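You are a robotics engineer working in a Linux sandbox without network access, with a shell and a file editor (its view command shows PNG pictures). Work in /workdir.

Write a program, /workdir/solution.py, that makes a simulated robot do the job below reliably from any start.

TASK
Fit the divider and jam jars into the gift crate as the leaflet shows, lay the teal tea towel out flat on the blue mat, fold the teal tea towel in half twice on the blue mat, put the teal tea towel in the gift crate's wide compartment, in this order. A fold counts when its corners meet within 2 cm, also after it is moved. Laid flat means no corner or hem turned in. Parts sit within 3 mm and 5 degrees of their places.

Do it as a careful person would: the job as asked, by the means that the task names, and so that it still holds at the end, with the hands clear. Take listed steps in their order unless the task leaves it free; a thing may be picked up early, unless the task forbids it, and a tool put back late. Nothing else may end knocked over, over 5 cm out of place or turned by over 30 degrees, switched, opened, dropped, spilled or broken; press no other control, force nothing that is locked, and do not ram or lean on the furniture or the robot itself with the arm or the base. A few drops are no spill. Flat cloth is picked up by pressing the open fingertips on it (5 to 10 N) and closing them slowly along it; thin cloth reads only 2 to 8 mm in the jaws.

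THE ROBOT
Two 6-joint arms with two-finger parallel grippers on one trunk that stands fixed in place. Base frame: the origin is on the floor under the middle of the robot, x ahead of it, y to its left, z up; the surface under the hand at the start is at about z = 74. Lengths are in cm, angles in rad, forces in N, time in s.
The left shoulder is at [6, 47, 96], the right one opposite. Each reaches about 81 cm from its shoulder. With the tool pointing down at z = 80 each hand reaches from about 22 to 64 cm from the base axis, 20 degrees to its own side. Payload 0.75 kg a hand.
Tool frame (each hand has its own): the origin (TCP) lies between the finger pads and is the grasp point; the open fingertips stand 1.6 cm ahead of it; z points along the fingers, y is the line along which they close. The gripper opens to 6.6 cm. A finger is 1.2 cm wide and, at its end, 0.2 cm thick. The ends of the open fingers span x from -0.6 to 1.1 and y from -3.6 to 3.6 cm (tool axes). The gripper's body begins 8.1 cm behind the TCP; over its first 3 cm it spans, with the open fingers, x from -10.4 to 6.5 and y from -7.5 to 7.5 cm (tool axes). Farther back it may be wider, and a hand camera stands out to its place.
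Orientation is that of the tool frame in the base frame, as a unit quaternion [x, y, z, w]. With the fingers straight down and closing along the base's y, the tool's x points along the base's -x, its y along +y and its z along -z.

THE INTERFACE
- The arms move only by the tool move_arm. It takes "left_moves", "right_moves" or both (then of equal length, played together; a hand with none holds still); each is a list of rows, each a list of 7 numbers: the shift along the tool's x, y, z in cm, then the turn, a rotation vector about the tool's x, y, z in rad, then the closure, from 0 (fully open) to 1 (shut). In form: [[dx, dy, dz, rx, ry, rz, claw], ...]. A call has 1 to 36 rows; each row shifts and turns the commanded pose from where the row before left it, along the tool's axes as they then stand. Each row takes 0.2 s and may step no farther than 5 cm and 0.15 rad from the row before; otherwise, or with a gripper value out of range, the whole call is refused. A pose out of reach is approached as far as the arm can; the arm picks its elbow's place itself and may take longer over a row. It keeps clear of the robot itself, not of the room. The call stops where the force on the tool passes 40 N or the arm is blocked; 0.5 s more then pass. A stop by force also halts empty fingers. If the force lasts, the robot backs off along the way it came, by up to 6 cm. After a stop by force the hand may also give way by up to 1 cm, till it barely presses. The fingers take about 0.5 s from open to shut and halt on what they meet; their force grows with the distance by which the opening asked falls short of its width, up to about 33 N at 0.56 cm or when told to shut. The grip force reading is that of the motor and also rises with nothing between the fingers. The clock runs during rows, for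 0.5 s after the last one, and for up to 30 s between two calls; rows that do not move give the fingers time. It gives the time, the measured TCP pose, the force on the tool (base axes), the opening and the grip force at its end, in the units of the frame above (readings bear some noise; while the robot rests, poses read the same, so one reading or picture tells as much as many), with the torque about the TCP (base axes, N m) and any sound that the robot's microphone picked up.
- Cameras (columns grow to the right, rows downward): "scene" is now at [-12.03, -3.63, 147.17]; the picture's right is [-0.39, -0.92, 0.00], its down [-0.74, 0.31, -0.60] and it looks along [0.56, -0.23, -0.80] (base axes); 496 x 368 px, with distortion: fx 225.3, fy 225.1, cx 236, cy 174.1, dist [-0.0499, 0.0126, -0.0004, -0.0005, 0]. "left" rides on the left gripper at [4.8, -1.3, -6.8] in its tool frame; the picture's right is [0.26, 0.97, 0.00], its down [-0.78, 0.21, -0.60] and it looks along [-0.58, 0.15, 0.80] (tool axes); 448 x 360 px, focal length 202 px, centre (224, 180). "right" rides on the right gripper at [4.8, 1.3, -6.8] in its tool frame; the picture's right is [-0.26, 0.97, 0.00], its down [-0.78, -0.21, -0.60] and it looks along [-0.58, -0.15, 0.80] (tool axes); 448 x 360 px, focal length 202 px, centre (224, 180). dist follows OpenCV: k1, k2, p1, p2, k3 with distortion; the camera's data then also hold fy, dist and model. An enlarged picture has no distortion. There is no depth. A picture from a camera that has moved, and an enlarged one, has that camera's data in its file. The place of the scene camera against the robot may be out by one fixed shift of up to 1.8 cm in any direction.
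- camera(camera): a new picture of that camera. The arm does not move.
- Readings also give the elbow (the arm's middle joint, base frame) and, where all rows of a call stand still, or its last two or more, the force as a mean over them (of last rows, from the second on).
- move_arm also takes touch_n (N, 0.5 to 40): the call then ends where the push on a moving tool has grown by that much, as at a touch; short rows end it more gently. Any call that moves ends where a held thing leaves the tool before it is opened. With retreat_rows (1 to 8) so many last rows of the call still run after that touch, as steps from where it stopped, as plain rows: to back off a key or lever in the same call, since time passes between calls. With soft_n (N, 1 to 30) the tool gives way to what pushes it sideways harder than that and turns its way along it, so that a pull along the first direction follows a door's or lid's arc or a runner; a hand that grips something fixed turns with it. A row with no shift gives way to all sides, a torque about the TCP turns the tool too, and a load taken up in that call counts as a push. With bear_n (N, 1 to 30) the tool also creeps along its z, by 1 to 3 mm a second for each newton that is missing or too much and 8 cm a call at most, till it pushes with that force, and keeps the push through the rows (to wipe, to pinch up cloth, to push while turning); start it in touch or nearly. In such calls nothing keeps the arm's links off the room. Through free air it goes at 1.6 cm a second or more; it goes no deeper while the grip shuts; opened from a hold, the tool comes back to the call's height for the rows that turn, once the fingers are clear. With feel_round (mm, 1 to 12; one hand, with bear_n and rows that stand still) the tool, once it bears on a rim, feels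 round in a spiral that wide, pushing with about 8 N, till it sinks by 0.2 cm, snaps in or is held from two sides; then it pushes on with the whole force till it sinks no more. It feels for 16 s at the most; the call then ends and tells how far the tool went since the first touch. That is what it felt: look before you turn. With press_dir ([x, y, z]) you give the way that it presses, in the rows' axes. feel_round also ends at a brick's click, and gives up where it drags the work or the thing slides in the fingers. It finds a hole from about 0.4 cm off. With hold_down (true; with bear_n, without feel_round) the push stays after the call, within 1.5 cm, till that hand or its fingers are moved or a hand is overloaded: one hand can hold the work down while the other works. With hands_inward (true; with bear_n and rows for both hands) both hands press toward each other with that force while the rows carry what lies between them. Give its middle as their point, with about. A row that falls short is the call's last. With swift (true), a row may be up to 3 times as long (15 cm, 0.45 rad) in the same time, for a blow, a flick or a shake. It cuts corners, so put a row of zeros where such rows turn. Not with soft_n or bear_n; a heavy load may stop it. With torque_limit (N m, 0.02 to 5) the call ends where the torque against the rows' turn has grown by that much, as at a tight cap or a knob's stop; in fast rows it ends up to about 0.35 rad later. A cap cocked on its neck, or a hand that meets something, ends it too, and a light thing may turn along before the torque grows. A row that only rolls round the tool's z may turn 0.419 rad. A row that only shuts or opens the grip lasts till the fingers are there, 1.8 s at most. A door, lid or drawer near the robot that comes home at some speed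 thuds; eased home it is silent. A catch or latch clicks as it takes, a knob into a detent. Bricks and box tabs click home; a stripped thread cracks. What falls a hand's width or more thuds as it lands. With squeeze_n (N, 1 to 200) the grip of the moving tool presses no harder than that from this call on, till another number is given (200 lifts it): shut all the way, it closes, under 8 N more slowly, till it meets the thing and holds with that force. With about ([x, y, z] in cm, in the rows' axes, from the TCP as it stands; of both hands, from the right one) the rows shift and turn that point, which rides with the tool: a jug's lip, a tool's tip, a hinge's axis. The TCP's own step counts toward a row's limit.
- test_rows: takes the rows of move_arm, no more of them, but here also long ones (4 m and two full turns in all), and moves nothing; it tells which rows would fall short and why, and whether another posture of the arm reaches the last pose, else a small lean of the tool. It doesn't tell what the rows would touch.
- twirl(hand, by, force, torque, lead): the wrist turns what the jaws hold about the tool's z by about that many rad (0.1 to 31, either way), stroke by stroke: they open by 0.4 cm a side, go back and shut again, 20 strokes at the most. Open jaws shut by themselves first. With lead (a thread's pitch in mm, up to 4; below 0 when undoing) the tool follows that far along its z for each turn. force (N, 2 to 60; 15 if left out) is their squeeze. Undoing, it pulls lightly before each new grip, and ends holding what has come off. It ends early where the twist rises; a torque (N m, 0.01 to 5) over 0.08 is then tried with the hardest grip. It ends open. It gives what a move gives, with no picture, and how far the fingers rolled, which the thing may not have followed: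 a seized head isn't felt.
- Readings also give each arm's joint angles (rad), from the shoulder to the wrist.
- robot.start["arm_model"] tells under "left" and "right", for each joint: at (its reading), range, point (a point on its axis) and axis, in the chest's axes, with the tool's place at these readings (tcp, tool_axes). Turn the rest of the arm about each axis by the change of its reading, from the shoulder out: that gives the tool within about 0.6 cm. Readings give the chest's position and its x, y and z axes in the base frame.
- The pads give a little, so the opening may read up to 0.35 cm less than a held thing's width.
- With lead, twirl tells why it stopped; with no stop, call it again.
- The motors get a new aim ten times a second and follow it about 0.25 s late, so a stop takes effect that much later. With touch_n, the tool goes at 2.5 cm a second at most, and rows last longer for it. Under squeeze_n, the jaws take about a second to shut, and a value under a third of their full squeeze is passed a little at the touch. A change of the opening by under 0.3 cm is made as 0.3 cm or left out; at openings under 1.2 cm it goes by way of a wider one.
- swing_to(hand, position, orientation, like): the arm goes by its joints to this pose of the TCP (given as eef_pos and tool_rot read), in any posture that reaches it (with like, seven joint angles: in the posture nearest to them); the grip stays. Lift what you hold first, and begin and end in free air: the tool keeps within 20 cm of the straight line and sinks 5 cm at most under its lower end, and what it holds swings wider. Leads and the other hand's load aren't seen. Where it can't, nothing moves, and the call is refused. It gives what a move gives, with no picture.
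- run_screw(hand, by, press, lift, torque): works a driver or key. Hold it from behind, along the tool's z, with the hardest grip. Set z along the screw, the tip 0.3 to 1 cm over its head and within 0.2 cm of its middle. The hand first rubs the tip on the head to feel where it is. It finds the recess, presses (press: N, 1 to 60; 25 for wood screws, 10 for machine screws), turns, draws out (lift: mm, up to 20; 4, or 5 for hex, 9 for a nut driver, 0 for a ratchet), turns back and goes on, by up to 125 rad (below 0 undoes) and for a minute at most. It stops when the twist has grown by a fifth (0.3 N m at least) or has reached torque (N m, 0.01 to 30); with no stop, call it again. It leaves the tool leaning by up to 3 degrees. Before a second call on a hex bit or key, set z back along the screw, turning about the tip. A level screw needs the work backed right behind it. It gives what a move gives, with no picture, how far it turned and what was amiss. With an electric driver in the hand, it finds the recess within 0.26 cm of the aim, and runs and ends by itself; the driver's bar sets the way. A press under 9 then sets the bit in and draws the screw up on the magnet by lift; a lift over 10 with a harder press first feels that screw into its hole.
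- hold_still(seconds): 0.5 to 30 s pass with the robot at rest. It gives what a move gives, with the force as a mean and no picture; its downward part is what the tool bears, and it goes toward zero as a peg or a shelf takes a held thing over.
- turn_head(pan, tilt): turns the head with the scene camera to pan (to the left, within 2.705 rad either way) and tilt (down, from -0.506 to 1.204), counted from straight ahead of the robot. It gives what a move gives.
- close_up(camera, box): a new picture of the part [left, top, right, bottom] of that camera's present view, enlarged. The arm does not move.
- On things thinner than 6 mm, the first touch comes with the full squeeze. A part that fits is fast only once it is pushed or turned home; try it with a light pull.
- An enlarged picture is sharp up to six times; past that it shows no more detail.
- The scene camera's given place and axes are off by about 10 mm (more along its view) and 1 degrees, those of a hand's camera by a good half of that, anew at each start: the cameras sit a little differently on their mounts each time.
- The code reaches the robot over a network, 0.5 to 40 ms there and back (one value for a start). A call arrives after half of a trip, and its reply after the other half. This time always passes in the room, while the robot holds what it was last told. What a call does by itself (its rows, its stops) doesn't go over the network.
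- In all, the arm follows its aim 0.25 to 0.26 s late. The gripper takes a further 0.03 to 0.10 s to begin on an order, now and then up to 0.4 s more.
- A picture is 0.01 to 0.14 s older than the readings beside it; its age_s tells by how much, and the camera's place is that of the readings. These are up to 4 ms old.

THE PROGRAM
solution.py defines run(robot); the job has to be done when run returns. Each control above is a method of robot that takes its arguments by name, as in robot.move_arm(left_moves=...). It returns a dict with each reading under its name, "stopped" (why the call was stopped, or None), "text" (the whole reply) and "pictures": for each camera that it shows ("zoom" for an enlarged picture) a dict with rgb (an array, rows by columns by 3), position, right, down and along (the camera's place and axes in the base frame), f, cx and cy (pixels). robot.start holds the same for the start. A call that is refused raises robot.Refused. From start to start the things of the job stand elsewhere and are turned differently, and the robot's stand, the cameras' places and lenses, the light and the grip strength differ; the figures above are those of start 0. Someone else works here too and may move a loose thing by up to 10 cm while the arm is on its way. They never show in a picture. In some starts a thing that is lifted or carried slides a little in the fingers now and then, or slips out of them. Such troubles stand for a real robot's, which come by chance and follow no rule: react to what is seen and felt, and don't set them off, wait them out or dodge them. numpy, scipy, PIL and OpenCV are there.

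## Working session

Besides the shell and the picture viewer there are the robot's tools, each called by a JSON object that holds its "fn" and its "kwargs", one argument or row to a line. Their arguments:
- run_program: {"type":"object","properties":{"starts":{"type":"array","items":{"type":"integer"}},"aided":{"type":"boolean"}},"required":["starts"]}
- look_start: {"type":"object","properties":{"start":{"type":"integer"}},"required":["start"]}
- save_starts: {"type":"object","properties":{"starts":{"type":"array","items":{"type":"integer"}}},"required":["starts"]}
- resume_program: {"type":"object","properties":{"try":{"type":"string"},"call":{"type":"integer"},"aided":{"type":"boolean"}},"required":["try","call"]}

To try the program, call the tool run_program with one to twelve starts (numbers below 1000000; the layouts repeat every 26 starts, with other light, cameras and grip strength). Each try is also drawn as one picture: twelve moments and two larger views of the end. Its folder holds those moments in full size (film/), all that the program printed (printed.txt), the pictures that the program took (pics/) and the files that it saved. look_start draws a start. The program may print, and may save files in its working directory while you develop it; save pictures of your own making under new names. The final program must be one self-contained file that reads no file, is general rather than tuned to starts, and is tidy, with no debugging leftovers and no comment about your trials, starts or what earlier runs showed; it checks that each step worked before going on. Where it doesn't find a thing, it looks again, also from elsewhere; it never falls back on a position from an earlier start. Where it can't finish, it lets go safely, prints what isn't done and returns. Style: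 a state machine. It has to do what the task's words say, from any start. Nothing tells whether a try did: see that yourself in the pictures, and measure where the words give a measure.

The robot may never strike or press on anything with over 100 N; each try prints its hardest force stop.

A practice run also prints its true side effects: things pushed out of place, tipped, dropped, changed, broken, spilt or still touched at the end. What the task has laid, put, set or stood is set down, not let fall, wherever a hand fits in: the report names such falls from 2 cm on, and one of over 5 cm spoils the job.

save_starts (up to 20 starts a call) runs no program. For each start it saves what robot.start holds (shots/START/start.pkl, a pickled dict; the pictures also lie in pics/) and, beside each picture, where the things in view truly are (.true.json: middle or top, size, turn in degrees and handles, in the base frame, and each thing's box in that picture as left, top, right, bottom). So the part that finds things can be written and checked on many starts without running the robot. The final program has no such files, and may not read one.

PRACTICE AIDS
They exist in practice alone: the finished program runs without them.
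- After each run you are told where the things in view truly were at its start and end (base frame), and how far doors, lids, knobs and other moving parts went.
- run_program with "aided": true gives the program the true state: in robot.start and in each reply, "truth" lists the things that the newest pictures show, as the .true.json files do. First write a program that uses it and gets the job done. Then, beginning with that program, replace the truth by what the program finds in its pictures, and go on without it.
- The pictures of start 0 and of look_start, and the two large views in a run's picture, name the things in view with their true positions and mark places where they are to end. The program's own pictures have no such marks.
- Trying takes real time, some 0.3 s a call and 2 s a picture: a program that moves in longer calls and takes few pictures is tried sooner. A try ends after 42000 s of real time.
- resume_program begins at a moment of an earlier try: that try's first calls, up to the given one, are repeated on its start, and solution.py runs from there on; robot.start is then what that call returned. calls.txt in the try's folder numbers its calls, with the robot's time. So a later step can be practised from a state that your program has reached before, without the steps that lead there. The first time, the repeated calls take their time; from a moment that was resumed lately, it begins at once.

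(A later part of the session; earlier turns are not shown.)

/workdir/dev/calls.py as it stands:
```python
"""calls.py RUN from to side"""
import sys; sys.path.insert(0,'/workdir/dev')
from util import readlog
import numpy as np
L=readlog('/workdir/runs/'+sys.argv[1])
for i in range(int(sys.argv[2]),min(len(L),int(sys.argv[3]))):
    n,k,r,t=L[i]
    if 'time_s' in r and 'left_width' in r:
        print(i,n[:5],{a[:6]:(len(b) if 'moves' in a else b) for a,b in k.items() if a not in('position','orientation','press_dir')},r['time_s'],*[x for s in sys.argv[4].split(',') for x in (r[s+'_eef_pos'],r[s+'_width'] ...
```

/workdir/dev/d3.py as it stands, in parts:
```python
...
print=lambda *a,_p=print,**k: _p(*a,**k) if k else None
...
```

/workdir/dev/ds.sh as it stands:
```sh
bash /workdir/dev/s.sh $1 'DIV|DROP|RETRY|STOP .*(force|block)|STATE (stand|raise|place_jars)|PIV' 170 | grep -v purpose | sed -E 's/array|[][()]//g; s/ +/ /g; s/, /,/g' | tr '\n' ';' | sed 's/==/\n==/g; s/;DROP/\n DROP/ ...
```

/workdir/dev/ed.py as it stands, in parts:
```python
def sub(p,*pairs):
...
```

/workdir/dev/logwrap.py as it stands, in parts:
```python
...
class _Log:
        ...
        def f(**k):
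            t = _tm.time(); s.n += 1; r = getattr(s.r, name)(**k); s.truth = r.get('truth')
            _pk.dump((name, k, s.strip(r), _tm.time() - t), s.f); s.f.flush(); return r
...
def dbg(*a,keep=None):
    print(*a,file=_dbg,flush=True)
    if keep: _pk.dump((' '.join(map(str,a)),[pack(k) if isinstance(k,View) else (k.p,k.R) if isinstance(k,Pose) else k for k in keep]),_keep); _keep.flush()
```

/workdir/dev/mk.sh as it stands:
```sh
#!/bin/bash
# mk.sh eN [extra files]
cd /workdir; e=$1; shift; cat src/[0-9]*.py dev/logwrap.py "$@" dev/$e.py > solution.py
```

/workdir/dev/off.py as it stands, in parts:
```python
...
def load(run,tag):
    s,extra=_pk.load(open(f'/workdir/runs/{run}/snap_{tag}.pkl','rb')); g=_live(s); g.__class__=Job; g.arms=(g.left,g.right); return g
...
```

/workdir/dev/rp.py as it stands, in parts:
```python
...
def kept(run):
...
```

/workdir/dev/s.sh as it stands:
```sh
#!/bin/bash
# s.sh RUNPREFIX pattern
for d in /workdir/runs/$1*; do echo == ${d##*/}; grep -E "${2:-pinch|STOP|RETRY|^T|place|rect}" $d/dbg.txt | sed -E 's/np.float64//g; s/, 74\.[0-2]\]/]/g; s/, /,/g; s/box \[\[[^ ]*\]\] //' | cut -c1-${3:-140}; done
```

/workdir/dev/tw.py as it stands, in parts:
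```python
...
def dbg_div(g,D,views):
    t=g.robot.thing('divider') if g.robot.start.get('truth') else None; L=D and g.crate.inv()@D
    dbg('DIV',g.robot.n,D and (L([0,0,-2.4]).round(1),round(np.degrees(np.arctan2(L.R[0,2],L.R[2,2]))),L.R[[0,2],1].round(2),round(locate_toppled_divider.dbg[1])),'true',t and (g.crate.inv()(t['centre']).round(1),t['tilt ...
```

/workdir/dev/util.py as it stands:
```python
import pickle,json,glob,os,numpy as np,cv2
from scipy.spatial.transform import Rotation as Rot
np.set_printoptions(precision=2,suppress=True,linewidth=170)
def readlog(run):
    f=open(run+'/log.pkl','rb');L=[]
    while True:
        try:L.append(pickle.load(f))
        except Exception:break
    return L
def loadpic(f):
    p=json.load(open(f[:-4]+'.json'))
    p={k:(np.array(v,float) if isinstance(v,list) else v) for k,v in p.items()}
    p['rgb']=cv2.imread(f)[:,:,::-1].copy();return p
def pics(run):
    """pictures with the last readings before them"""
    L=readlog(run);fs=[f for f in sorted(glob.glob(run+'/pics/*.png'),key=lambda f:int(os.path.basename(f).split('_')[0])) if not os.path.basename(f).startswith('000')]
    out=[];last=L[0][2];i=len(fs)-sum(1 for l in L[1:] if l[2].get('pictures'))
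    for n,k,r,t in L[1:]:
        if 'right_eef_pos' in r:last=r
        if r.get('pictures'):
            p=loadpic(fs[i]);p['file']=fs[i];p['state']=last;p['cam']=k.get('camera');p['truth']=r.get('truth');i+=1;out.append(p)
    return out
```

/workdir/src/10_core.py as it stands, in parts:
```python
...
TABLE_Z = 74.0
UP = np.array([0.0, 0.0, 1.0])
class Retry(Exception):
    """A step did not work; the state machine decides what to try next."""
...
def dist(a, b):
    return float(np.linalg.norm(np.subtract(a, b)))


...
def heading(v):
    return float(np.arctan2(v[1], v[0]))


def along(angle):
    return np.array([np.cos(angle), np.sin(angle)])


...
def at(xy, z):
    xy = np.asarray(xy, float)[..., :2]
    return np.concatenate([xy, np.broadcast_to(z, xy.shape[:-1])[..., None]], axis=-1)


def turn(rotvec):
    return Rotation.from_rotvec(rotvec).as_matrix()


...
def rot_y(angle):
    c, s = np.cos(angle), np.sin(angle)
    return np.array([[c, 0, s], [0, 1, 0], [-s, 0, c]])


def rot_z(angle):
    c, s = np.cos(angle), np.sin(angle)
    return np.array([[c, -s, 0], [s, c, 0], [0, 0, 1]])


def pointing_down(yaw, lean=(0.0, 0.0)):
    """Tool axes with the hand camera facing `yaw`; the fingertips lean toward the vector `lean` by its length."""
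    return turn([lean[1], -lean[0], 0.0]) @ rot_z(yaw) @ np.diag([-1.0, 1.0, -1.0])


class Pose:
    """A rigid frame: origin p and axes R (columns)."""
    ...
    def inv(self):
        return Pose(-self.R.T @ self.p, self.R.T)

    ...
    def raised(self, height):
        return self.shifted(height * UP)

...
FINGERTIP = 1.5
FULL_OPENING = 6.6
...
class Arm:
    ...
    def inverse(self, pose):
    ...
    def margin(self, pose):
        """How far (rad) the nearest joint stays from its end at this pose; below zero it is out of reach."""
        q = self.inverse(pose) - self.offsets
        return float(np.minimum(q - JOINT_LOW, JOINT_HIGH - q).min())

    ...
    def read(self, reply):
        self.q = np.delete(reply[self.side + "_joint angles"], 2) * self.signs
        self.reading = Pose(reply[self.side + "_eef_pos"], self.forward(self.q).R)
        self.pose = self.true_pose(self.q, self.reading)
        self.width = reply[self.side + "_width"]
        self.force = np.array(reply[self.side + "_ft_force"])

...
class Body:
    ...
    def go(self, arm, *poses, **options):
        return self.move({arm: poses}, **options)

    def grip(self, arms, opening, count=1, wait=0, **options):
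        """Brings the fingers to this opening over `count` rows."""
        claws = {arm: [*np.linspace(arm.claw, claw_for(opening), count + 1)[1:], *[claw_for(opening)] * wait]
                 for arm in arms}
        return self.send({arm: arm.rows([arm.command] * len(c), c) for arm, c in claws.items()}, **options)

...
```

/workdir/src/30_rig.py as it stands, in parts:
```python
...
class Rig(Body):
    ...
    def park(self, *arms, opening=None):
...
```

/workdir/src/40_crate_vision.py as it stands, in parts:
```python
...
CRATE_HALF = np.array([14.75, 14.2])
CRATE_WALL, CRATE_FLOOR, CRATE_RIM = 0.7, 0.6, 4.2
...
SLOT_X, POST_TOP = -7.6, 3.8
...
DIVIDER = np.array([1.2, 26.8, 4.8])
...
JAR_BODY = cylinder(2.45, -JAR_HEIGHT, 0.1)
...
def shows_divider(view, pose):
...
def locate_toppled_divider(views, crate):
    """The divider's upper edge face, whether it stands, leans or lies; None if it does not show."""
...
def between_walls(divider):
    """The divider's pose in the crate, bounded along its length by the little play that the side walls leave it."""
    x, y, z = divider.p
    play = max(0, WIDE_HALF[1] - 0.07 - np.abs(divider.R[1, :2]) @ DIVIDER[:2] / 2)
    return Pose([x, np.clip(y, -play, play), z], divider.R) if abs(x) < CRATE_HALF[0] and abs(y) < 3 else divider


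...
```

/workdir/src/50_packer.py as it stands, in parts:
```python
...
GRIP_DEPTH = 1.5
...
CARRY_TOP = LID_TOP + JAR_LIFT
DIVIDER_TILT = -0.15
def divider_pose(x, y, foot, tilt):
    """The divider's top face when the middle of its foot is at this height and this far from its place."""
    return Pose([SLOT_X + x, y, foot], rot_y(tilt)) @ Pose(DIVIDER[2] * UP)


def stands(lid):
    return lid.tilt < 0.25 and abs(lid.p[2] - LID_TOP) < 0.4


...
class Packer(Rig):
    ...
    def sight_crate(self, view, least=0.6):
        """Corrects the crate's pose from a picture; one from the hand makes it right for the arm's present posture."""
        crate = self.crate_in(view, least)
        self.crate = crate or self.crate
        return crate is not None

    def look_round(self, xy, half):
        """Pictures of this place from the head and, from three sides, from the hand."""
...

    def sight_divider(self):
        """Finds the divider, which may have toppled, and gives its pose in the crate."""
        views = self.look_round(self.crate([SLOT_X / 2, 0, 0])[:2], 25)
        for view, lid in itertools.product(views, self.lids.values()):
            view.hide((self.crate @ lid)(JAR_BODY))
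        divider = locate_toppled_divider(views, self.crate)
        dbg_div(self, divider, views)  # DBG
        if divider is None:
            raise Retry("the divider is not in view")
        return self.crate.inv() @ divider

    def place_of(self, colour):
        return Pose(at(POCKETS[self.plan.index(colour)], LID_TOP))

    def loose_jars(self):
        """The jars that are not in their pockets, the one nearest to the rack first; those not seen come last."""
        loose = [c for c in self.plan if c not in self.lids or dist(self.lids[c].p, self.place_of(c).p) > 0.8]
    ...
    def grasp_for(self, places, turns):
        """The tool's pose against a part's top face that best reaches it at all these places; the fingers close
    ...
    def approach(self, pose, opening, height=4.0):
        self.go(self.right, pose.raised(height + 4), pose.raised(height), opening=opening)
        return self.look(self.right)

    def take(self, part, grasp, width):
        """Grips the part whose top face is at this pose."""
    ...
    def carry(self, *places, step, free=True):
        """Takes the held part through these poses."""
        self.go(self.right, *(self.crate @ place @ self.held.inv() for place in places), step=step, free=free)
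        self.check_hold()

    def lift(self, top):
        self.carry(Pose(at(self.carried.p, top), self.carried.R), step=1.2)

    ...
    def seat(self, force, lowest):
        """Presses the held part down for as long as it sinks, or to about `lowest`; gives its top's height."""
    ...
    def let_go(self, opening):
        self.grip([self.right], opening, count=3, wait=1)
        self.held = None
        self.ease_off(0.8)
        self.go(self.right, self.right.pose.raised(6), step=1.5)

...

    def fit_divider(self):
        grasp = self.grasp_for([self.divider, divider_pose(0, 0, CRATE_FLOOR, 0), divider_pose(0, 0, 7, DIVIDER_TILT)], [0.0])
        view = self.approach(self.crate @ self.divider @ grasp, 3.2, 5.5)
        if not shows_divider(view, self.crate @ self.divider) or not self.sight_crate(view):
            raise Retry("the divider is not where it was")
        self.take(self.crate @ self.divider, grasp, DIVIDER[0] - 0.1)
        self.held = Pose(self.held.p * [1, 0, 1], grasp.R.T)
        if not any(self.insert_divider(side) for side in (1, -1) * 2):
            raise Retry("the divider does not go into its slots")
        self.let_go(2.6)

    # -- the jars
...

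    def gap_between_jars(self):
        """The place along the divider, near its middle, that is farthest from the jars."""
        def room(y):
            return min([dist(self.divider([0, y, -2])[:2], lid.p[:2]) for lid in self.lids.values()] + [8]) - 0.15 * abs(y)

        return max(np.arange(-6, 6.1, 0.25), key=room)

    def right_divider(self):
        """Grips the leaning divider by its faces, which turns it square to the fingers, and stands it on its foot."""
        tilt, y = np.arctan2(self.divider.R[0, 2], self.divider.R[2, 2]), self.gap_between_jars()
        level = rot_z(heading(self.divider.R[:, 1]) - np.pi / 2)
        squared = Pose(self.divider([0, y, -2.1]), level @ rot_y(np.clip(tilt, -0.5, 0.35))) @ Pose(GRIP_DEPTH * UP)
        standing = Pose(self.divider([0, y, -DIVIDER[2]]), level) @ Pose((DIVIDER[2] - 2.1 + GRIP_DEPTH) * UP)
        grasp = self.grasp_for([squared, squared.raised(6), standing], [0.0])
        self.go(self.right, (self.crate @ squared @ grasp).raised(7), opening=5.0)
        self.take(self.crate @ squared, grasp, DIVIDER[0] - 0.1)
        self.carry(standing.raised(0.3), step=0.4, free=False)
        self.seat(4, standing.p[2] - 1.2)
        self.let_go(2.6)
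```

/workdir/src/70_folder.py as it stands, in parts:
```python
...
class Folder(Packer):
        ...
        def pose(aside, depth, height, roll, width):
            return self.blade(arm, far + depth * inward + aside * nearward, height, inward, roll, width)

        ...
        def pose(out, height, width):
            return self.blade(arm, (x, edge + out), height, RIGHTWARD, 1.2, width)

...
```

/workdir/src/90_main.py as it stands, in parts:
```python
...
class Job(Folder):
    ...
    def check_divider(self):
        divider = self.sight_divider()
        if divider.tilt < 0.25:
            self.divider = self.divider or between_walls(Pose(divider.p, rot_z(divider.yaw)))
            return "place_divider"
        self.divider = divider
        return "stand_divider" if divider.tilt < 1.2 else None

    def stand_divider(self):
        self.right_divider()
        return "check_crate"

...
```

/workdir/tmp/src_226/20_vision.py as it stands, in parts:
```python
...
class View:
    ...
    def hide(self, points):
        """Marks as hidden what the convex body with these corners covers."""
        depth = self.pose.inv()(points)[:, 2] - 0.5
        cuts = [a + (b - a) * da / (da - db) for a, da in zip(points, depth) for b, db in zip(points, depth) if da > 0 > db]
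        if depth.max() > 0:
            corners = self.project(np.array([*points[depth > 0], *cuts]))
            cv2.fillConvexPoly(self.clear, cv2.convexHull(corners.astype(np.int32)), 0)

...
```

```bash
cd /workdir && bash dev/ds.sh 231 2>&1 | cut -c1-220 | head -70
```

```text
== 231_start2
 DROP -2.8 0.03 10.47;DIV 71 -2.7,0.1,3.3,3,0.01,0.01,50 true -2.7,0. ,3.1,0
 DROP -2.56 -0.02 10.78;DIV 93 -2.7,0.1,3.3,4,0.01,0.01,48 true -2.6,0. ,3.1,0
 DROP -2.68 -0.08 11.15;DIV 115 -2.7,0.1,5.1,3,0.01,-0.12,53 true -2.7,0.1,5. ,7;RETRY place_divider the divider is not where it was;DIV 131 -2.8,0.1,5.2,3,0.01,-0.11,52 true -2.7,0.1,5. ,7;RETRY place_divider the divide
== 231_start209
 DROP -2.52 0.06 11.26;DIV 71 -2.3,-0. ,3.3,5,-0. ,0.04,31 true -2.3,-0.1,3. ,0
 DROP -6.85 -0.02 11.28;STATE place_jars 86;
== 231_start3
 DROP -6.16 -0.01 11.23;DIV 72 -1.9,-1.5,1. ,89,0.01,0.02,85 true -2. ,0. ,1.2,90;
== 231_start32
 DROP -2.64 0.13 10.35;DIV 71 -2.3,0.2,2.7,-8,0. ,-0.01,33 true -2.4,-0.3,3. ,0
 DROP -6.69 -0.03 11.13;DIV 93 -2.6,0.1,0.9,-72,-0.,-0.,98 true -2.6,-0.4,1.2,90;
== 231_start41
 DROP -2.4 0.04 10.69;DIV 71 -2.9,-0.4,2.8,13,0. ,0.01,43 true -2.3,-0.1,3. ,0
 DROP -2.13 0.04 10.53;DIV 92 -2.6,-0.6,2.8,11,-0.01,0. ,41 true -2. ,-0.2,3. ,0
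 DROP -1.95 -0. 11.22;DIV 113 -2.5,-0.4,2.7,13,-0.01,0.01,41 true -1.9,-0.2,3. ,0
 DROP -1.86 0.12 10.96;DIV 134 -0.7,-0.1,2.6,9,-0.02,0. ,38 true -0.8,-0.1,3.1,19;STOP stopped in row 4 right hand: the force on the tool passed its limit at 40 N the readings are from after the 3.2;RETRY place_divider a
 DROP -6.15 -0.03 11.12;DIV 193 -5.9,-0.1,4.7,-5,0.01,-0.11,91 true -5.6,-0.1,5. ,12
 DROP -5.42 0. 11.55;DIV 214 -5.9,-0.6,4.6,6,0.07,-0.13,63 true -5.5,-0.6,4.8,8;
== 231_start7
 DROP -2.51 -0.12 10.84;DIV 71 -2.2,-0.1,2.7,-6,0.,0.,50 true -2.4,-0.2,3.1,0
 DROP -2.37 0.04 11.51;DIV 92 -2.1,-0. ,2.7,-7,0.01,-0. ,49 true -2.2,-0.1,3.1,0;RETRY place_divider a part slipped out of the fingers;DIV 113 -2.1,-0.1,2.7,-6,0.02,0. ,48 true -2.3,-0.2,3.1,0
 DROP -7.75 0.01 11.3 ;DIV 138 -10.1,0.1,3.9,69,-0.01,-0.01,97 true -9.9,-0.2,4.1,109;STATE stand_divider 138;DIV 166 -10. ,1.2,4. ,86,-0.01,0.06,101 true -9.7,1. ,4.1,90;
```

```bash
cd /workdir && grep -n "def put_cloth_down" -A16 src/70_folder.py; wc -l src/*.py; grep -n "def last" -A14 dev/*.py | head -40
```

```text
279:    def put_cloth_down(self):
280-        """Lowers whatever cloth the hands still hold onto the mat, and opens them."""
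281-        arms, place = [arm for arm in self.arms if EMPTY < arm.width < 1.2], self.free_place()
282-        if arms:
283-            spots = {arm: np.clip(arm.tip[:2], place - (13, 15), place + (0, 22)) for arm in arms}
284-            self.move({arm: [arm.reach(at(xy, z), arm.yaw) or arm.pose for z in (arm.tip[2] + 1, CLOTH_Z + 1.2)]
285-                       for arm, xy in spots.items()}, step=1.5, free=False)
286-            self.grip(arms, 4, count=5)
287-
288-    # -- spreading
289-
290-    def slide_corner(self, arm, corner, goal):
291-        """Wipes a corner over the mat under the fingertips, which leaves no crease in it."""
292-        spin = wrap(heading(corner.p - goal) - heading(corner.inward))
293-        stops = [(corner.p + t * (goal - corner.p), 0, spin * t) for t in np.linspace(0, 1, 27)]
294-        grips = self.corner_grips(arm, corner, stops, [(1, 1)])
295-        if not grips:
   352 src/10_core.py
   160 src/20_vision.py
   112 src/30_rig.py
   384 src/40_crate_vision.py
   422 src/50_packer.py
   183 src/60_towel_vision.py
   543 src/70_folder.py
   198 src/90_main.py
  2354 total
dev/e58.py:1:def last(robot,cls=Folder):
dev/e58.py-2-    run,tag=open('/workdir/tmp/run').read().split()[:2]
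dev/e58.py-3-    return restore(robot,run,tag,cls)
dev/e58.py-4-def run(robot):
dev/e58.py-5-    g,=last(robot)
dev/e58.py-6-    for force,roll,w,wait in eval(open('/workdir/tmp/args').read()):
dev/e58.py-7-        g.survey((45,0),(25,35)); c=truth_towel(g)[:,:2]; way=unit(c[2]+c[3]-c[0]-c[1]); d=across(way)
dev/e58.py-8-        P={g.left:g.tool(g.left,(c[0]+c[1])/2+1.75*way,0,heading(way),roll*d,True),g.right:g.tool(g.right,(c[2]+c[3])/2-1.75*way,0,heading(-way),roll*d,True)}
dev/e58.py-9-        g.move({a:[p.raised(6),p.raised(3)] for a,p in P.items()},opening=w); g.move({a:[p.raised(.9)] for a,p in P.items()},step=1.)
dev/e58.py-10-        ws=w*np.r_[np.ones(wait),np.linspace(1,0,15)[1:],0,0]; t0=g.reply['time_s']
dev/e58.py-11-        g.send({a:a.rows([a.command]*len(ws),map(claw_for,ws)) for a in P},bear_n=force); dt=g.reply['time_s']-t0
dev/e58.py-12-        g.survey((45,0),(25,35)); e=truth_towel(g)[:,:2]; m=(e-c)@d
dev/e58.py-13-        rl=[(a.pose.R[:,1]*np.sign(a.pose.R[0,1]))[2] for a in P]
dev/e58.py-14-        dbg('G',force,roll,w,wait,'dt %.1f'%dt,'L far/near %.1f %.1f'%(m[0],m[1]),'off %.1f'%(((e[0]+e[1])/2-g.left.tip[:2])@d),g.left.width,'| R %.1f %.1f'%(m[3],m[2]),'off %.1f'%(((e[2]+e[3])/2-g.right.tip[:2])@d),g.right.width,'far-up',np.round(rl,3).tolist(),'len %.1f %.1f'%(dist(c[0],c[1]),dist(c[2],c[3])))
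dev/e58.py-15-        ws=(w+1)*np.r_[np.zeros(8),np.linspace(0,1,12)[1:],1]
--
dev/tw.py:63:def last(robot,cls):
dev/tw.py-64-    q=open('/workdir/tmp/run').read().split('\n'); run,tag=q[0].split()[:2]
dev/tw.py-65-    if len(q)>1 and q[1].strip(): open('/workdir/tmp/run','w').write('\n'.join(q[1:]))
dev/tw.py-66-    dbg('FROM',run,tag); return restore(robot,run,tag,cls)
dev/tw.py-67-def dbg_state(g,state):
dev/tw.py-68-    dbg('STATE',state,g.robot.n); snap(g,'%d'%g.robot.n,state)
dev/tw.py-69-_st=Folder.survey_towel
dev/tw.py-70-def _survey_towel(g,*a,**k):
dev/tw.py-71-    C=_st(g,*a,**k); dbg_towel(g,'see',False); dbg_cloth(g); dbg('  edges',*[np.round(e,1) for e in C.edges()]); dbg('  view',keep=(_last[0],g.mat,C.points[[0,-1],[0,-1]],truth_towel(g))); return C
dev/tw.py-72-Folder.survey_towel=_survey_towel
dev/tw.py-73-NAMES=dict(red='strawberry',yellow='quince',green='gooseberry',pink='rhubarb',purple='blackberry')
dev/tw.py-74-def dbg_jar(g,colour,near,lid,views):
dev/tw.py-75-    t=g.robot.thing(NAMES[colour]) if g.robot.start.get('truth') else None
dev/tw.py-76-    dbg('JAR',colour,len(views),'near',g.crate.inv()(near).round(1),lid and (g.crate.inv()(lid.p).round(1),round(np.degrees(lid.tilt))),'true',t and (g.crate.inv()(t['centre']).round(1),t['tilt'],lid and (lid([0,0,-3.4])-t['centre']).round(1)),keep=(near,g.crate,t,*views))
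dev/tw.py-77-def dbg_div(g,D,views):
```

```bash
cd /workdir && cat > tmp/e.py <<'EOF'
exec(open('/workdir/dev/ed.py').read())
sub('src/50_packer.py',
(('    def sight_divider(self):','    def place_of('),'''    def sight_divider(self):
        """Finds the divider, which may have toppled. If it stands level, the finer fit to its edges is kept."""
        views = self.look_round(self.crate([SLOT_X / 2, 0, 0])[:2], 25)
        for view, lid in itertools.product(views, self.lids.values()):
            view.hide((self.crate @ lid)(JAR_BODY))
        divider = locate_toppled_divider(views, self.crate)
        dbg_div(self, divider, views)  # DBG
        if divider is None:
            raise Retry("the divider is not in view")
        divider = self.crate.inv() @ divider
        if abs(roll_of(divider)) < 0.3:
            divider = divider @ Pose(-DIVIDER[2] / 2 * UP, rot_y(-roll_of(divider))) @ Pose(DIVIDER[2] / 2 * UP)
        if not self.divider or divider.tilt > 0.08 or dist(divider.p[::2], self.divider.p[::2]) > 1.2:
            self.divider = between_walls(divider)

'''),
('def stands(lid):','''def roll_of(divider):
    """How far the divider is tipped about its length."""
    return float(np.arctan2(-divider.R[2, 0], divider.R[2, 2]))


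def level_axes(divider):
    return rot_z(heading(divider.R[:, 1]) - np.pi / 2)


def stands(lid):'''),
(('    def fit_divider(self):','        self.held = Pose(self.held.p * [1, 0, 1]'),'''    def take_standing_divider(self, grasp):
        view = self.approach(self.crate @ self.divider @ grasp, 3.2, 5.5)
        if not shows_divider(view, self.crate @ self.divider) or not self.sight_crate(view):
            raise Retry("the divider is not where it was")
        self.take(self.crate @ self.divider, grasp, DIVIDER[0] - 0.1)

    def fit_divider(self):
        grasp = self.grasp_for([Pose(self.divider.p, level_axes(self.divider)), divider_pose(0, 0, CRATE_FLOOR, 0),
                                divider_pose(0, 0, 7, DIVIDER_TILT)], [0.0])
        if self.divider.tilt < 1:
            self.take_standing_divider(grasp)
        else:
            self.take_lying_divider(grasp)
            self.regrip_divider(grasp)
'''),
(('    def gap_between_jars(self):','        self.let_go(2.6)\n\0'),'') if 0 else ('''    def gap_between_jars(self):
        """The place along the divider, near its middle, that is farthest from the jars."""
        def room(y):
            return min([dist(self.divider([0, y, -2])[:2], lid.p[:2]) for lid in self.lids.values()] + [8]) - 0.15 * abs(y)

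        return max(np.arange(-6, 6.1, 0.25), key=room)
''','''    def room_beside_divider(self, y):
        return min([dist(self.divider([0, y, -2])[:2], lid.p[:2]) for lid in self.lids.values()] + [8])

    def gap_between_jars(self):
        """The place along the divider, near its middle, that is farthest from the jars."""
        return max(np.arange(-6, 6.1, 0.25), key=lambda y: self.room_beside_divider(y) - 0.15 * abs(y))

    def standing_divider(self):
        """The divider's pose when stood on its foot, clear of the jars."""
        foot = self.divider(-DIVIDER[2] * UP)
        foot[0] = min([foot[0]] + [lid.p[0] - 5.6 for lid in self.lids.values()])
        return between_walls(Pose(foot + DIVIDER[2] * UP, level_axes(self.divider)))
'''))
s=open('src/50_packer.py').read()
s=s[:s.index('    def right_divider(self):')]+'''    def right_divider(self):
        """Grips the leaning divider by its faces, which turns it square to the fingers, and stands it on its foot."""
        hold, roll = Pose([0, self.gap_between_jars(), -2.1]), np.clip(roll_of(self.divider), -0.5, 0.35)
        squared = Pose(self.divider(hold.p), level_axes(self.divider) @ rot_y(roll)) @ Pose(GRIP_DEPTH * UP)
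        standing = self.standing_divider() @ hold @ Pose(GRIP_DEPTH * UP)
        grasp = self.grasp_for([squared, squared.raised(6), standing], [0.0])
        self.go(self.right, (self.crate @ squared @ grasp).raised(7), opening=5.0)
        self.take(self.crate @ squared, grasp, DIVIDER[0] - 0.1)
        self.carry(standing.raised(0.3), step=0.4, free=False)
        self.seat(4, standing.p[2] - 1.2)
        self.let_go(2.6)

    def take_lying_divider(self, grasp):
        """Lifts the divider by its edges; the held frame is then its middle, with z across its faces."""
        y = self.gap_between_jars()
        middle = Pose(self.divider([0, y, -DIVIDER[2] / 2]), level_axes(self.divider))
        middle.p[2] = max(middle.p[2], CRATE_FLOOR + DIVIDER[0] / 2)
        hold = middle.raised(GRIP_DEPTH - min(1.2, middle.p[2] - CRATE_FLOOR - 0.3))
        self.sight_crate(self.approach(self.crate @ hold @ grasp, 6.2, 8.5))
        self.take(self.crate @ hold, grasp, DIVIDER[2] - 0.1)
        self.held = self.held @ hold.inv() @ middle @ Pose([0, -y, 0])
        self.origin = self.carried
        self.lift(CARRY_TOP)

    def regrip_divider(self, grasp):
        """The left hand takes the divider's end, gives it a quarter turn and hands it back, to be held by its faces."""
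        left, right = self.arms
        sloping = Pose([34, 0, TABLE_Z + 17], turn([0.6, 0, 0]))
        middle = sloping @ Pose(R=rot_z(np.pi * (grasp.R[1, 0] > 0)))
        end = sloping @ Pose([0, DIVIDER[1] / 2 - 1.2, 0], turn([np.pi / 2, 0, 0]) @ rot_z(np.pi))
        self.carry(self.crate.inv() @ middle.raised(3), self.crate.inv() @ middle, step=2.0)
        try:
            self.go(left, end @ Pose(-8 * UP), opening=5.0)
            self.go(left, end, step=1.0)
            self.grip([left], 0)
            dbg('PIV left', left.width, left.force, right.force)  # DBG
            if abs(left.width - DIVIDER[0]) > 0.5:
                raise Retry("the grip missed")
            self.grip([right], FULL_OPENING, count=3, wait=1)
            self.held = None
            self.go(right, right.pose @ Pose(-6 * UP), middle @ Pose(7 * UP) @ grasp, step=1.5)
            self.go(left, end @ Pose(R=rot_z(np.pi / 2)), step=1.5)
            self.take(middle @ Pose(DIVIDER[2] / 2 * UP), grasp, DIVIDER[0] - 0.1)
            self.origin = self.standing_divider()
        finally:
            if not self.held:
                self.go(left, Pose(at(left.pose.p, TABLE_Z + 5), left.pose.R), step=1.0, free=False)
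            self.grip([left], 5.0, count=3, wait=1)
            self.go(left, left.pose @ Pose(-6 * UP), step=1.5)
            self.park(left)
        self.carry(divider_pose(0.75, 0, 11, 0), step=2.0)
'''
open('src/50_packer.py','w').write(s)
sub('src/40_crate_vision.py',
('''    return Pose([x, np.clip(y, -play, play), z], divider.R) if abs(x) < CRATE_HALF[0] and abs(y) < 3 else divider
''','''    inside = abs(x) < CRATE_HALF[0] and abs(y) < 3 and abs(divider.R[2, 1]) < 0.05
    return Pose([x, np.clip(y, -play, play), z], divider.R) if inside else divider
'''))
sub('src/90_main.py',
(('        divider = self.sight_divider()','    def stand_divider'),'''        self.sight_divider()
        leans, crowded = self.divider.tilt > 0.25, self.room_beside_divider(0) < 4.6
        return "stand_divider" if self.divider.tilt < 1 and (leans or crowded) else "place_divider"

'''))
EOF
python3 tmp/e.py; cat > tmp/t.py <<'EOF'
exec(open('/workdir/dev/off.py').read()); 
print(sorted(os.path.basename(f) for f in glob.glob('/workdir/runs/231_start[37]*/snap*')))
g=load('231_start3',sorted(int(f.split('_')[-1][:-4]) for f in glob.glob('/workdir/runs/231_start3/snap*'))[-1])
np.set_printoptions(precision=2,suppress=True)
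for x,a in ((34,.6),(30,.6),(34,.75),(38,.7)):
    sloping = Pose([x, 0, TABLE_Z + 17], turn([a, 0, 0]))
    print(x,a)
    for sp in (0,np.pi/2,np.pi,-np.pi/2):
        end = sloping @ Pose([0, DIVIDER[1] / 2 - 1.2, 0], turn([np.pi / 2, 0, 0])@rot_z(sp))
        print(' L',round(sp,1),g.left.inverse(end),'%.2f %.2f'%(g.left.margin(end),g.left.margin(end@Pose(-8*UP))),end.R[:,0])
    for lean in (-.4,0,.4):
        R=pointing_down(np.pi/2,lean*along(np.pi/2)); grasp=Pose(-GRIP_DEPTH*UP-FINGERTIP*R[:,2],R)
        print(' R',lean,g.right.inverse(sloping@grasp),[round(g.right.margin(sloping@Pose([0,y,z])@grasp),2) for y in (-5,0,5) for z in (0,7)])
EOF
python3 tmp/t.py; for s in 3 32 7 2 41; do grep -a "STATE check_divider" runs/231_start$s/dbg.txt | tr '\n' ' '; echo; done
```

```text
['snap_0.pkl', 'snap_0.pkl', 'snap_0.pkl', 'snap_105.pkl', 'snap_113.pkl', 'snap_121.pkl', 'snap_130.pkl', 'snap_138.pkl', 'snap_149.pkl', 'snap_158.pkl', 'snap_42.pkl', 'snap_42.pkl', 'snap_42.pkl', 'snap_44.pkl', 'snap_44.pkl', 'snap_44.pkl', 'snap_50.pkl', 'snap_50.pkl', 'snap_50.pkl', 'snap_57.pkl', 'snap_57.pkl', 'snap_58.pkl', 'snap_63.pkl', 'snap_63.pkl', 'snap_64.pkl', 'snap_71.pkl', 'snap_71.pkl', 'snap_78.pkl', 'snap_79.pkl', 'snap_84.pkl', 'snap_85.pkl', 'snap_92.pkl', 'snap_99.pkl']
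34 0.6
 L 0 [-0.64  0.11  2.03 -1.26  0.77 -2.92] 0.10 0.02 [1. 0. 0.]
 L 1.6 [-0.64  0.11  2.03 -1.26  0.77 -1.35] 0.61 0.80 [ 0.   -0.56  0.83]
 L 3.1 [-0.64  0.11  2.03 -1.26  0.77  0.22] 0.61 0.80 [-1. -0.  0.]
 L -1.6 [-0.64  0.11  2.03 -1.26  0.77  1.8 ] 0.61 0.80 [ 0.    0.56 -0.83]
 R -0.4 [ 1.    0.64  1.12  0.12  1.21 -0.61] [0.63, 0.8, 0.54, 0.7, 0.24, 0.36]
 R 0 [ 0.9   0.46  1.55  0.56  0.72 -1.02] [0.51, 0.64, 0.6, 0.72, 0.65, 0.81]
 R 0.4 [ 0.81  0.44  1.82  1.53  0.62 -1.99] [0.37, 0.57, 0.49, 0.57, 0.46, 0.54]
30 0.6
 L 0 [-0.72  0.02  2.15 -1.31  0.7  -2.9 ] 0.12 -0.00 [1. 0. 0.]
 L 1.6 [-0.72  0.02  2.15 -1.31  0.7  -1.33] 0.54 0.74 [ 0.   -0.56  0.83]
 L 3.1 [-0.72  0.02  2.15 -1.31  0.7   0.24] 0.54 0.74 [-1. -0.  0.]
 L -1.6 [-0.72  0.02  2.15 -1.31  0.7   1.81] 0.54 0.74 [ 0.    0.56 -0.83]
 R -0.4 [ 1.06  0.56  1.26  0.11  1.15 -0.54] [0.7, 0.87, 0.62, 0.78, 0.43, 0.53]
 R 0 [ 0.97  0.39  1.67  0.56  0.64 -0.97] [0.44, 0.58, 0.52, 0.65, 0.63, 0.75]
 R 0.4 [ 0.89  0.38  1.94  1.66  0.56 -2.09] [0.23, 0.48, 0.37, 0.5, 0.39, 0.47]
34 0.75
 L 0 [-0.71  0.1   1.89 -0.92  0.78  2.99] -0.01 0.04 [1. 0. 0.]
 L 1.6 [-0.71  0.1   1.89 -0.92  0.78 -1.72] 0.62 0.82 [ 0.   -0.68  0.73]
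 L 3.1 [-0.71  0.1   1.89 -0.92  0.78 -0.15] 0.62 0.82 [-1. -0.  0.]
 L -1.6 [-0.71  0.1   1.89 -0.92  0.78  1.42] 0.62 0.82 [ 0.    0.68 -0.73]
 R -0.4 [ 0.96  0.56  1.29  0.23  1.01 -0.7 ] [0.68, 0.83, 0.62, 0.8, 0.51, 0.65]
 R 0 [ 0.87  0.44  1.66  0.87  0.61 -1.33] [0.45, 0.55, 0.49, 0.6, 0.56, 0.66]
 R 0.4 [ 0.79  0.48  1.88  1.83  0.73 -2.3 ] [0.12, 0.29, 0.2, 0.36, 0.32, 0.47]
38 0.7
 L 0 [-0.62  0.19  1.81 -1.    0.83  3.11] -0.14 -0.09 [1. 0. 0.]
 L 1.6 [-0.62  0.19  1.81 -1.    0.83 -1.6 ] 0.68 0.86 [ 0.   -0.64  0.76]
 L 3.1 [-0.62  0.19  1.81 -1.    0.83 -0.03] 0.68 0.86 [-1. -0.  0.]
 L -1.6 [-0.62  0.19  1.81 -1.    0.83  1.54] 0.68 0.86 [ 0.    0.64 -0.76]
 R -0.4 [ 0.91  0.68  1.08  0.2   1.16 -0.72] [0.58, 0.75, 0.5, 0.68, 0.2, 0.37]
 R 0 [ 0.81  0.52  1.49  0.73  0.72 -1.22] [0.54, 0.65, 0.6, 0.71, 0.6, 0.77]
 R 0.4 [ 0.73  0.54  1.73  1.62  0.73 -2.1 ] [0.32, 0.47, 0.41, 0.54, 0.54, 0.63]
STATE check_divider 64 
STATE check_divider 63 STATE check_divider 85 
STATE check_divider 63 STATE check_divider 84 STATE check_divider 105 STATE check_divider 130 STATE check_divider 158 
STATE check_divider 63 STATE check_divider 85 STATE check_divider 107 STATE check_divider 123 STATE check_divider 140 STATE check_divider 156 STATE check_divider 173 STATE check_divider 190 
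STATE check_divider 63 STATE check_divider 84 STATE check_divider 105 STATE check_divider 126 STATE check_divider 144 STATE check_divider 163 STATE check_divider 185 STATE check_divider 206 
```

```bash
cd /workdir && sed -i 's/self.go(left, end @ Pose(R=rot_z(np.pi \/ 2)), step=1.5)/self.go(left, end @ Pose(R=rot_z(-np.pi \/ 2)), step=1.5)/' src/50_packer.py && printf "%s\n" "231_start3 64 g.until='place_jars'" "231_start32 85 g.until='place_jars'" "231_start7 130 g.until='place_jars'" "231_start2 107 g.until='place_jars'" "231_start41 126 g.until='place_jars'" > tmp/run && bash dev/mk.sh res dev/tw.py
```

```text
(no output)
```

{"fn": "resume_program", "kwargs": {
  "try": "231_start3",
  "call": 64,
  "aided": true
}}

```text
start 3: the program ran to its end; ended at 444 s after 193 calls; force stops 0; side effects: none; picture: runs/232_start3/film.png
truly, at the start (base frame, cm): crate divider middle [41.2, -50.1, 77.0], turned 91.0 degrees; strawberry jam jar middle [36.6, -38.4, 78.0], turned 91.0 degrees; quince jam jar middle [32.4, -44.9, 78.0], turned 91.0 degrees; gooseberry jam jar middle [45.6, -38.2, 78.0], turned 91.0 degrees; rhubarb jam jar middle [50.0, -44.7, 78.0], turned 91.0 degrees; blackberry jam jar middle [41.2, -44.8, 78.0], turned 91.0 degrees; teal tea towel middle [44.6, 17.2, 75.5], its own corners [[54.7, 1.9, 74.1], [65.5, 15.2, 74.1], [25.1, 16.7, 74.1], [33.4, 6.8, 74.1]], 37% lying open; blue mat top [45.0, -7.0, 74.0], turned -90.0 degrees; gift crate middle [41.2, -47.6, 76.1], turned 91.0 degrees; jam gift leaflet middle [75.8, -32.7, 87.3], turned -92.0 degrees
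truly, at the end (base frame, cm): crate divider middle [41.2, -55.9, 77.0], turned 91.0 degrees; strawberry jam jar middle [36.6, -39.1, 78.0], turned 91.0 degrees; quince jam jar middle [32.4, -45.6, 78.0], turned 91.0 degrees; gooseberry jam jar middle [45.6, -39.0, 78.0], turned 91.0 degrees; rhubarb jam jar middle [50.3, -45.4, 78.0], turned 92.0 degrees; blackberry jam jar middle [40.8, -45.6, 78.0], turned 89.0 degrees; teal tea towel middle [44.6, 17.2, 75.5], its own corners [[54.7, 1.9, 74.1], [65.5, 15.2, 74.1], [25.1, 16.7, 74.1], [33.4, 6.8, 74.1]], 37% lying open; blue mat top [45.0, -7.0, 74.0], turned -90.0 degrees; gift crate middle [41.2, -48.3, 76.1], turned 91.0 degrees
place_divider: the divider does not go into its slots
```

```bash
cd /workdir && cut -c1-170 runs/232*/dbg.txt | head -50; tail -5 runs/232*/printed.txt
```

```text
FROM 231_start3 64
STATE check_divider 0
SNAP 0 call 0
DIV 8 (array([-1.9, -1. ,  0.9]), 88, array([0.01, 0.02]), 85) true (array([-2. ,  0. ,  1.2]), 90)
STATE place_divider 8
SNAP 8 call 8
crate 1.00 [-0.04 -0.19  0.07]
take 4.72 [ 0.46 -0.09  0.55]
PIV left 1.15 [-9.1 10.1  1.3] [2.5 2.  4.9]
take 1.12 [-0.06  0.05 -0.13]
crate 1.00 [-0.05 -0.01 -0.01]
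landed [ 0.85 -0.19  2.93]
sweep 0.3 [0.63 0.25 2.95] [16.9 -3.1  1.1]
sweep drop -0.01
sweep 0.9000000000000001 [-0.29 -0.4   2.8 ] [-16.4  13.4  20.6]
seated False [-7.67 -0.16  7.01]
levelled [-0.26 -0.1  -0.15]
crate 0.97 [-0.07 -0.03  0.01]
landed [ 0.77 -0.04  2.27]
sweep 0.3 [ 0.72 -0.6   2.3 ] [-14.2   2.9   2.4]
sweep drop 0.02
sweep 1.1 [-0.21 -0.55  2.22] [-12.   14.9  13. ]
seated False [-7.76 -0.39  6.71]
levelled [-0.07  0.03 -0.46]
crate 0.95 [-0.11 -0.02 -0.03]
landed [ 0.94 -0.23  2.02]
sweep 0.3 [0.57 0.45 2.06] [14.6 -3.9  0.3]
sweep drop -0.03
sweep 0.9000000000000001 [-0.26 -0.38  1.99] [-14.2  13.7  11.8]
seated False [-7.87 -0.29  6.48]
levelled [-0.09 -0.02 -0.5 ]
crate 0.90 [-0.17 -0.05  0.  ]
landed [0.67 0.   1.77]
sweep 0.3 [ 0.69 -0.6   1.77] [-13.9   3.3   1.8]
sweep drop 0.06
sweep 1.1 [-0.2  -0.58  1.69] [-8.  12.3 13.8]
seated False [-7.84 -0.45  6.21]
levelled [-0.17 -0.07 -0.7 ]
RETRY place_divider the divider does not go into its slots
STATE check_crate 128
SNAP 128 call 128
crate two views ['red', 'yellow', 'purple', 'pink', 'green']
divider at [[array([-6.13,  0.27,  5.4 ,  0.33]), array([-5.01,  0.91,  5.41,  0.23])], [array([-4.8 ,  2.62,  7.4 ,  0.34]), array([-4.6 ,  1.89,  7.4 ,  0.23])], [array
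crate 0.96 [ 0. -0. -0.]
STATE check_divider 134
SNAP 134 call 134
DIV 142 (array([-4.5,  0.6,  4.7]), 5, array([-0.19,  0.14]), 60) true (array([-4.4,  1.1,  4.8]), 8)
STATE place_divider 142
SNAP 142 call 142
crate 1.00 [-0.05 -0.21  0.04]
place_divider: the divider does not go into its slots
```

```bash
cd /workdir && python3 dev/calls.py 232_start3 8 34 left,right | cut -c1-200; cat dev/dv.py; python3 dev/dv.py 232_start3 8 60 | cut -c1-160 | head -20
```

```text
9 move_ {'right_': 20} 111.8 [28.65, 59.71, 104.76] 6.61 0.0 [-7.5, -4.3, -6.9] [44.97, -49.25, 84.84] 6.19 0.2 [3.3, -0.6, 6.6]  
11 move_ {'right_': 7} 113.8 [28.65, 59.71, 104.76] 6.61 0.1 [-7.9, -5.6, -7.4] [45.33, -49.25, 77.62] 6.19 0.1 [4.9, -0.6, 6.4]  
12 move_ {'right_': 3} 114.9 [28.66, 59.71, 104.76] 6.61 0.1 [-6.9, -5.3, -7.6] [45.78, -49.45, 77.11] 6.21 0.0 [2.5, 0.1, 15.3]  
13 move_ {'right_': 1} 116.3 [28.66, 59.71, 104.76] 6.61 0.1 [-7.2, -4.9, -6.7] [45.7, -49.45, 76.88] 4.72 32.7 [1.7, 2.0, 13.6]  
14 move_ {'right_': 12} 119.2 [28.66, 59.71, 104.76] 6.61 0.1 [-8.5, -5.6, -6.5] [45.61, -49.92, 90.5] 4.72 33.2 [-1.3, -1.3, -9.4]  
15 move_ {'right_': 30} 125.8 [28.66, 59.71, 104.76] 6.61 0.0 [-7.8, -4.4, -6.1] [34.18, 2.24, 93.75] 4.72 32.6 [2.6, 3.4, 5.1]  
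16 move_ {'left_m': 13} 128.9 [32.66, 16.23, 103.4] 5.0 0.0 [-9.8, 5.6, -1.9] [34.13, 2.2, 93.66] 4.72 32.6 [2.9, 2.0, 5.1]  
17 move_ {'left_m': 9} 131.2 [33.51, 9.64, 97.82] 5.0 0.1 [-8.6, 8.9, -0.2] [34.13, 2.2, 93.66] 4.72 32.9 [2.8, 3.4, 5.1]  
18 move_ {'left_m': 1} 132.2 [33.61, 9.56, 97.68] 1.15 32.7 [-9.1, 10.1, 1.3] [34.17, 2.16, 93.63] 4.72 32.2 [2.5, 2.0, 4.9]  
19 move_ {'right_': 4} 133.5 [33.57, 9.53, 97.64] 1.12 33.3 [-7.7, 9.2, 0.4] [34.13, 2.24, 93.66] 6.61 0.0 [2.3, 3.6, 5.6]  
20 move_ {'right_': 7} 135.4 [33.57, 9.53, 97.64] 1.12 33.3 [-9.4, 8.9, 0.4] [33.77, -4.15, 96.53] 6.61 0.0 [11.9, 14.0, -0.1]  
21 move_ {'left_m': 18} 139.5 [33.84, 9.55, 97.7] 1.12 33.1 [1.5, -2.5, 1.7] [33.74, -4.19, 96.56] 6.61 0.0 [12.1, 13.5, 0.9]  
22 move_ {'right_': 4} 140.8 [33.84, 9.55, 97.7] 1.12 32.8 [2.1, -1.7, 0.8] [33.91, -1.5, 93.7] 6.61 0.1 [-10.6, -12.2, -0.7]  
23 move_ {'right_': 3} 142.0 [33.84, 9.55, 97.7] 1.12 32.9 [1.3, -1.8, 1.0] [33.68, -1.43, 92.49] 6.61 0.0 [2.6, 2.3, 6.4]  
24 move_ {'right_': 1} 143.1 [33.81, 9.53, 97.7] 1.12 33.1 [2.3, -2.4, 0.8] [33.77, -1.48, 92.37] 1.12 32.7 [1.6, 1.4, 4.3]  
25 move_ {'left_m': 4} 145.0 [33.84, 9.61, 97.68] 5.0 0.1 [4.2, -1.7, 0.6] [33.76, -1.48, 92.32] 1.12 32.9 [1.3, 1.7, 4.4]  
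26 move_ {'left_m': 4} 146.3 [33.66, 14.72, 100.82] 5.0 0.1 [11.1, -7.6, -1.8] [33.76, -1.48, 92.32] 1.12 32.3 [1.8, 1.2, 4.9]  
27 move_ {'left_m': 22} 151.3 [29.51, 58.43, 105.16] 5.0 0.1 [-8.4, -3.9, -8.0] [33.76, -1.48, 92.32] 1.12 33.4 [1.6, 1.7, 4.6]  
28 move_ {'right_': 27} 157.2 [29.49, 58.5, 105.15] 5.0 0.1 [-7.1, -3.9, -7.4] [41.21, -53.76, 89.7] 1.12 33.3 [-13.5, 1.6, 0.5]  
29 move_ {'right_': 4} 158.5 [29.49, 58.5, 105.15] 5.0 0.0 [-7.0, -4.1, -6.9] [41.19, -53.83, 85.61] 1.12 32.9 [3.7, -1.6, 5.6]  
30 move_ {'right_': 3} 159.6 [29.49, 58.5, 105.15] 5.0 0.0 [-7.2, -3.9, -6.3] [41.53, -54.85, 85.12] 1.12 33.3 [-13.1, 4.7, -0.5]  
32 move_ {'right_': 5} 161.3 [29.49, 58.5, 105.15] 5.0 0.0 [-7.6, -3.7, -6.5] [41.35, -54.79, 83.23] 1.12 32.9 [3.9, -0.7, 6.7]  
33 move_ {'right_': 8, 'bear_n': 5} 163.4 [29.49, 58.5, 105.15] 5.0 0.0 [-6.8, -4.2, -6.2] [41.36, -54.77, 81.79] 1.12 33.1 [4.5, -1.0, 6.0]  
import sys; sys.path.insert(0,'/workdir/dev')
from util import readlog
L=readlog('/workdir/runs/'+sys.argv[1])
for i in range(int(sys.argv[2]),min(len(L),int(sys.argv[3]))):
    n,k,r,t=L[i]; T={t['name']:t for t in r.get('truth') or []}; d=T.get('crate divider'); c=T.get('gift crate')
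    print(i,n[:5],len(k.get('right_moves',[])),k.get('bear_n',''),r.get('right_eef_pos'),r.get('right_width'),r.get('right_finger_force'),d and (d['centre'],d['yaw'],d['tilt'],d['foot_top_z']),c and (c['centre'][:2],c['yaw']))
8 camer 0  None None None ([41.3, -49.5, 75.2], -89.0, 90, [74.6, 75.8]) ([41.2, -47.6], 91.0)
9 move_ 20  [44.97, -49.25, 84.84] 6.19 0.2 ([41.3, -49.5, 75.2], -89.0, 90, [74.6, 75.8]) ([41.2, -47.6], 91.0)
10 camer 0  None None None ([41.3, -49.5, 75.2], -89.0, 90, [74.6, 75.8]) ([41.2, -47.6], 91.0)
11 move_ 7  [45.33, -49.25, 77.62] 6.19 0.1 ([41.3, -49.5, 75.2], -89.0, 90, [74.6, 75.8]) ([41.2, -47.6], 91.0)
12 move_ 3  [45.78, -49.45, 77.11] 6.21 0.0 ([41.3, -49.5, 75.2], -90.0, 90, [74.6, 75.8]) ([41.2, -47.6], 91.0)
13 move_ 1  [45.7, -49.45, 76.88] 4.72 32.7 ([41.2, -49.6, 75.2], 169.0, 90, [74.6, 75.8]) ([41.2, -47.6], 91.0)
14 move_ 12  [45.61, -49.92, 90.5] 4.72 33.2 ([41.2, -50.0, 88.7], -8.0, 90, [87.6, 89.8]) ([41.1, -47.6], 91.0)
15 move_ 30  [34.18, 2.24, 93.75] 4.72 32.6 ([34.2, -0.3, 90.3], 89.0, 91, [81.9, 98.7]) None
16 move_ 0  [34.13, 2.2, 93.66] 4.72 32.6 ([34.1, -0.3, 90.2], 89.0, 91, [81.8, 98.6]) None
17 move_ 0  [34.13, 2.2, 93.66] 4.72 32.9 ([34.1, -0.3, 90.2], 89.0, 91, [81.8, 98.6]) None
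18 move_ 0  [34.17, 2.16, 93.63] 4.72 32.2 ([34.2, -0.3, 90.1], 89.0, 90, [81.3, 98.8]) None
19 move_ 4  [34.13, 2.24, 93.66] 6.61 0.0 ([34.1, -0.5, 90.3], 90.0, 90, [81.8, 98.7]) None
20 move_ 7  [33.77, -4.15, 96.53] 6.61 0.0 ([34.1, -0.5, 90.3], 90.0, 90, [81.9, 98.7]) None
21 move_ 0  [33.74, -4.19, 96.56] 6.61 0.0 ([33.8, -0.5, 90.3], 179.0, 35, [80.6, 99.9]) None
22 move_ 4  [33.91, -1.5, 93.7] 6.61 0.1 ([33.8, -0.5, 90.3], 179.0, 35, [80.6, 99.9]) None
23 move_ 3  [33.68, -1.43, 92.49] 6.61 0.0 ([33.9, -0.5, 90.3], 179.0, 35, [80.6, 99.9]) None
24 move_ 1  [33.77, -1.48, 92.37] 1.12 32.7 ([33.8, -0.5, 90.2], 179.0, 35, [80.6, 99.9]) None
25 move_ 0  [33.76, -1.48, 92.32] 1.12 32.9 ([33.8, -0.5, 90.2], 179.0, 35, [80.5, 99.8]) None
26 move_ 0  [33.76, -1.48, 92.32] 1.12 32.3 ([33.8, -0.5, 90.2], 179.0, 35, [80.5, 99.8]) None
27 move_ 0  [33.76, -1.48, 92.32] 1.12 33.4 ([33.8, -0.5, 90.2], 180.0, 35, [80.5, 99.8]) None
```

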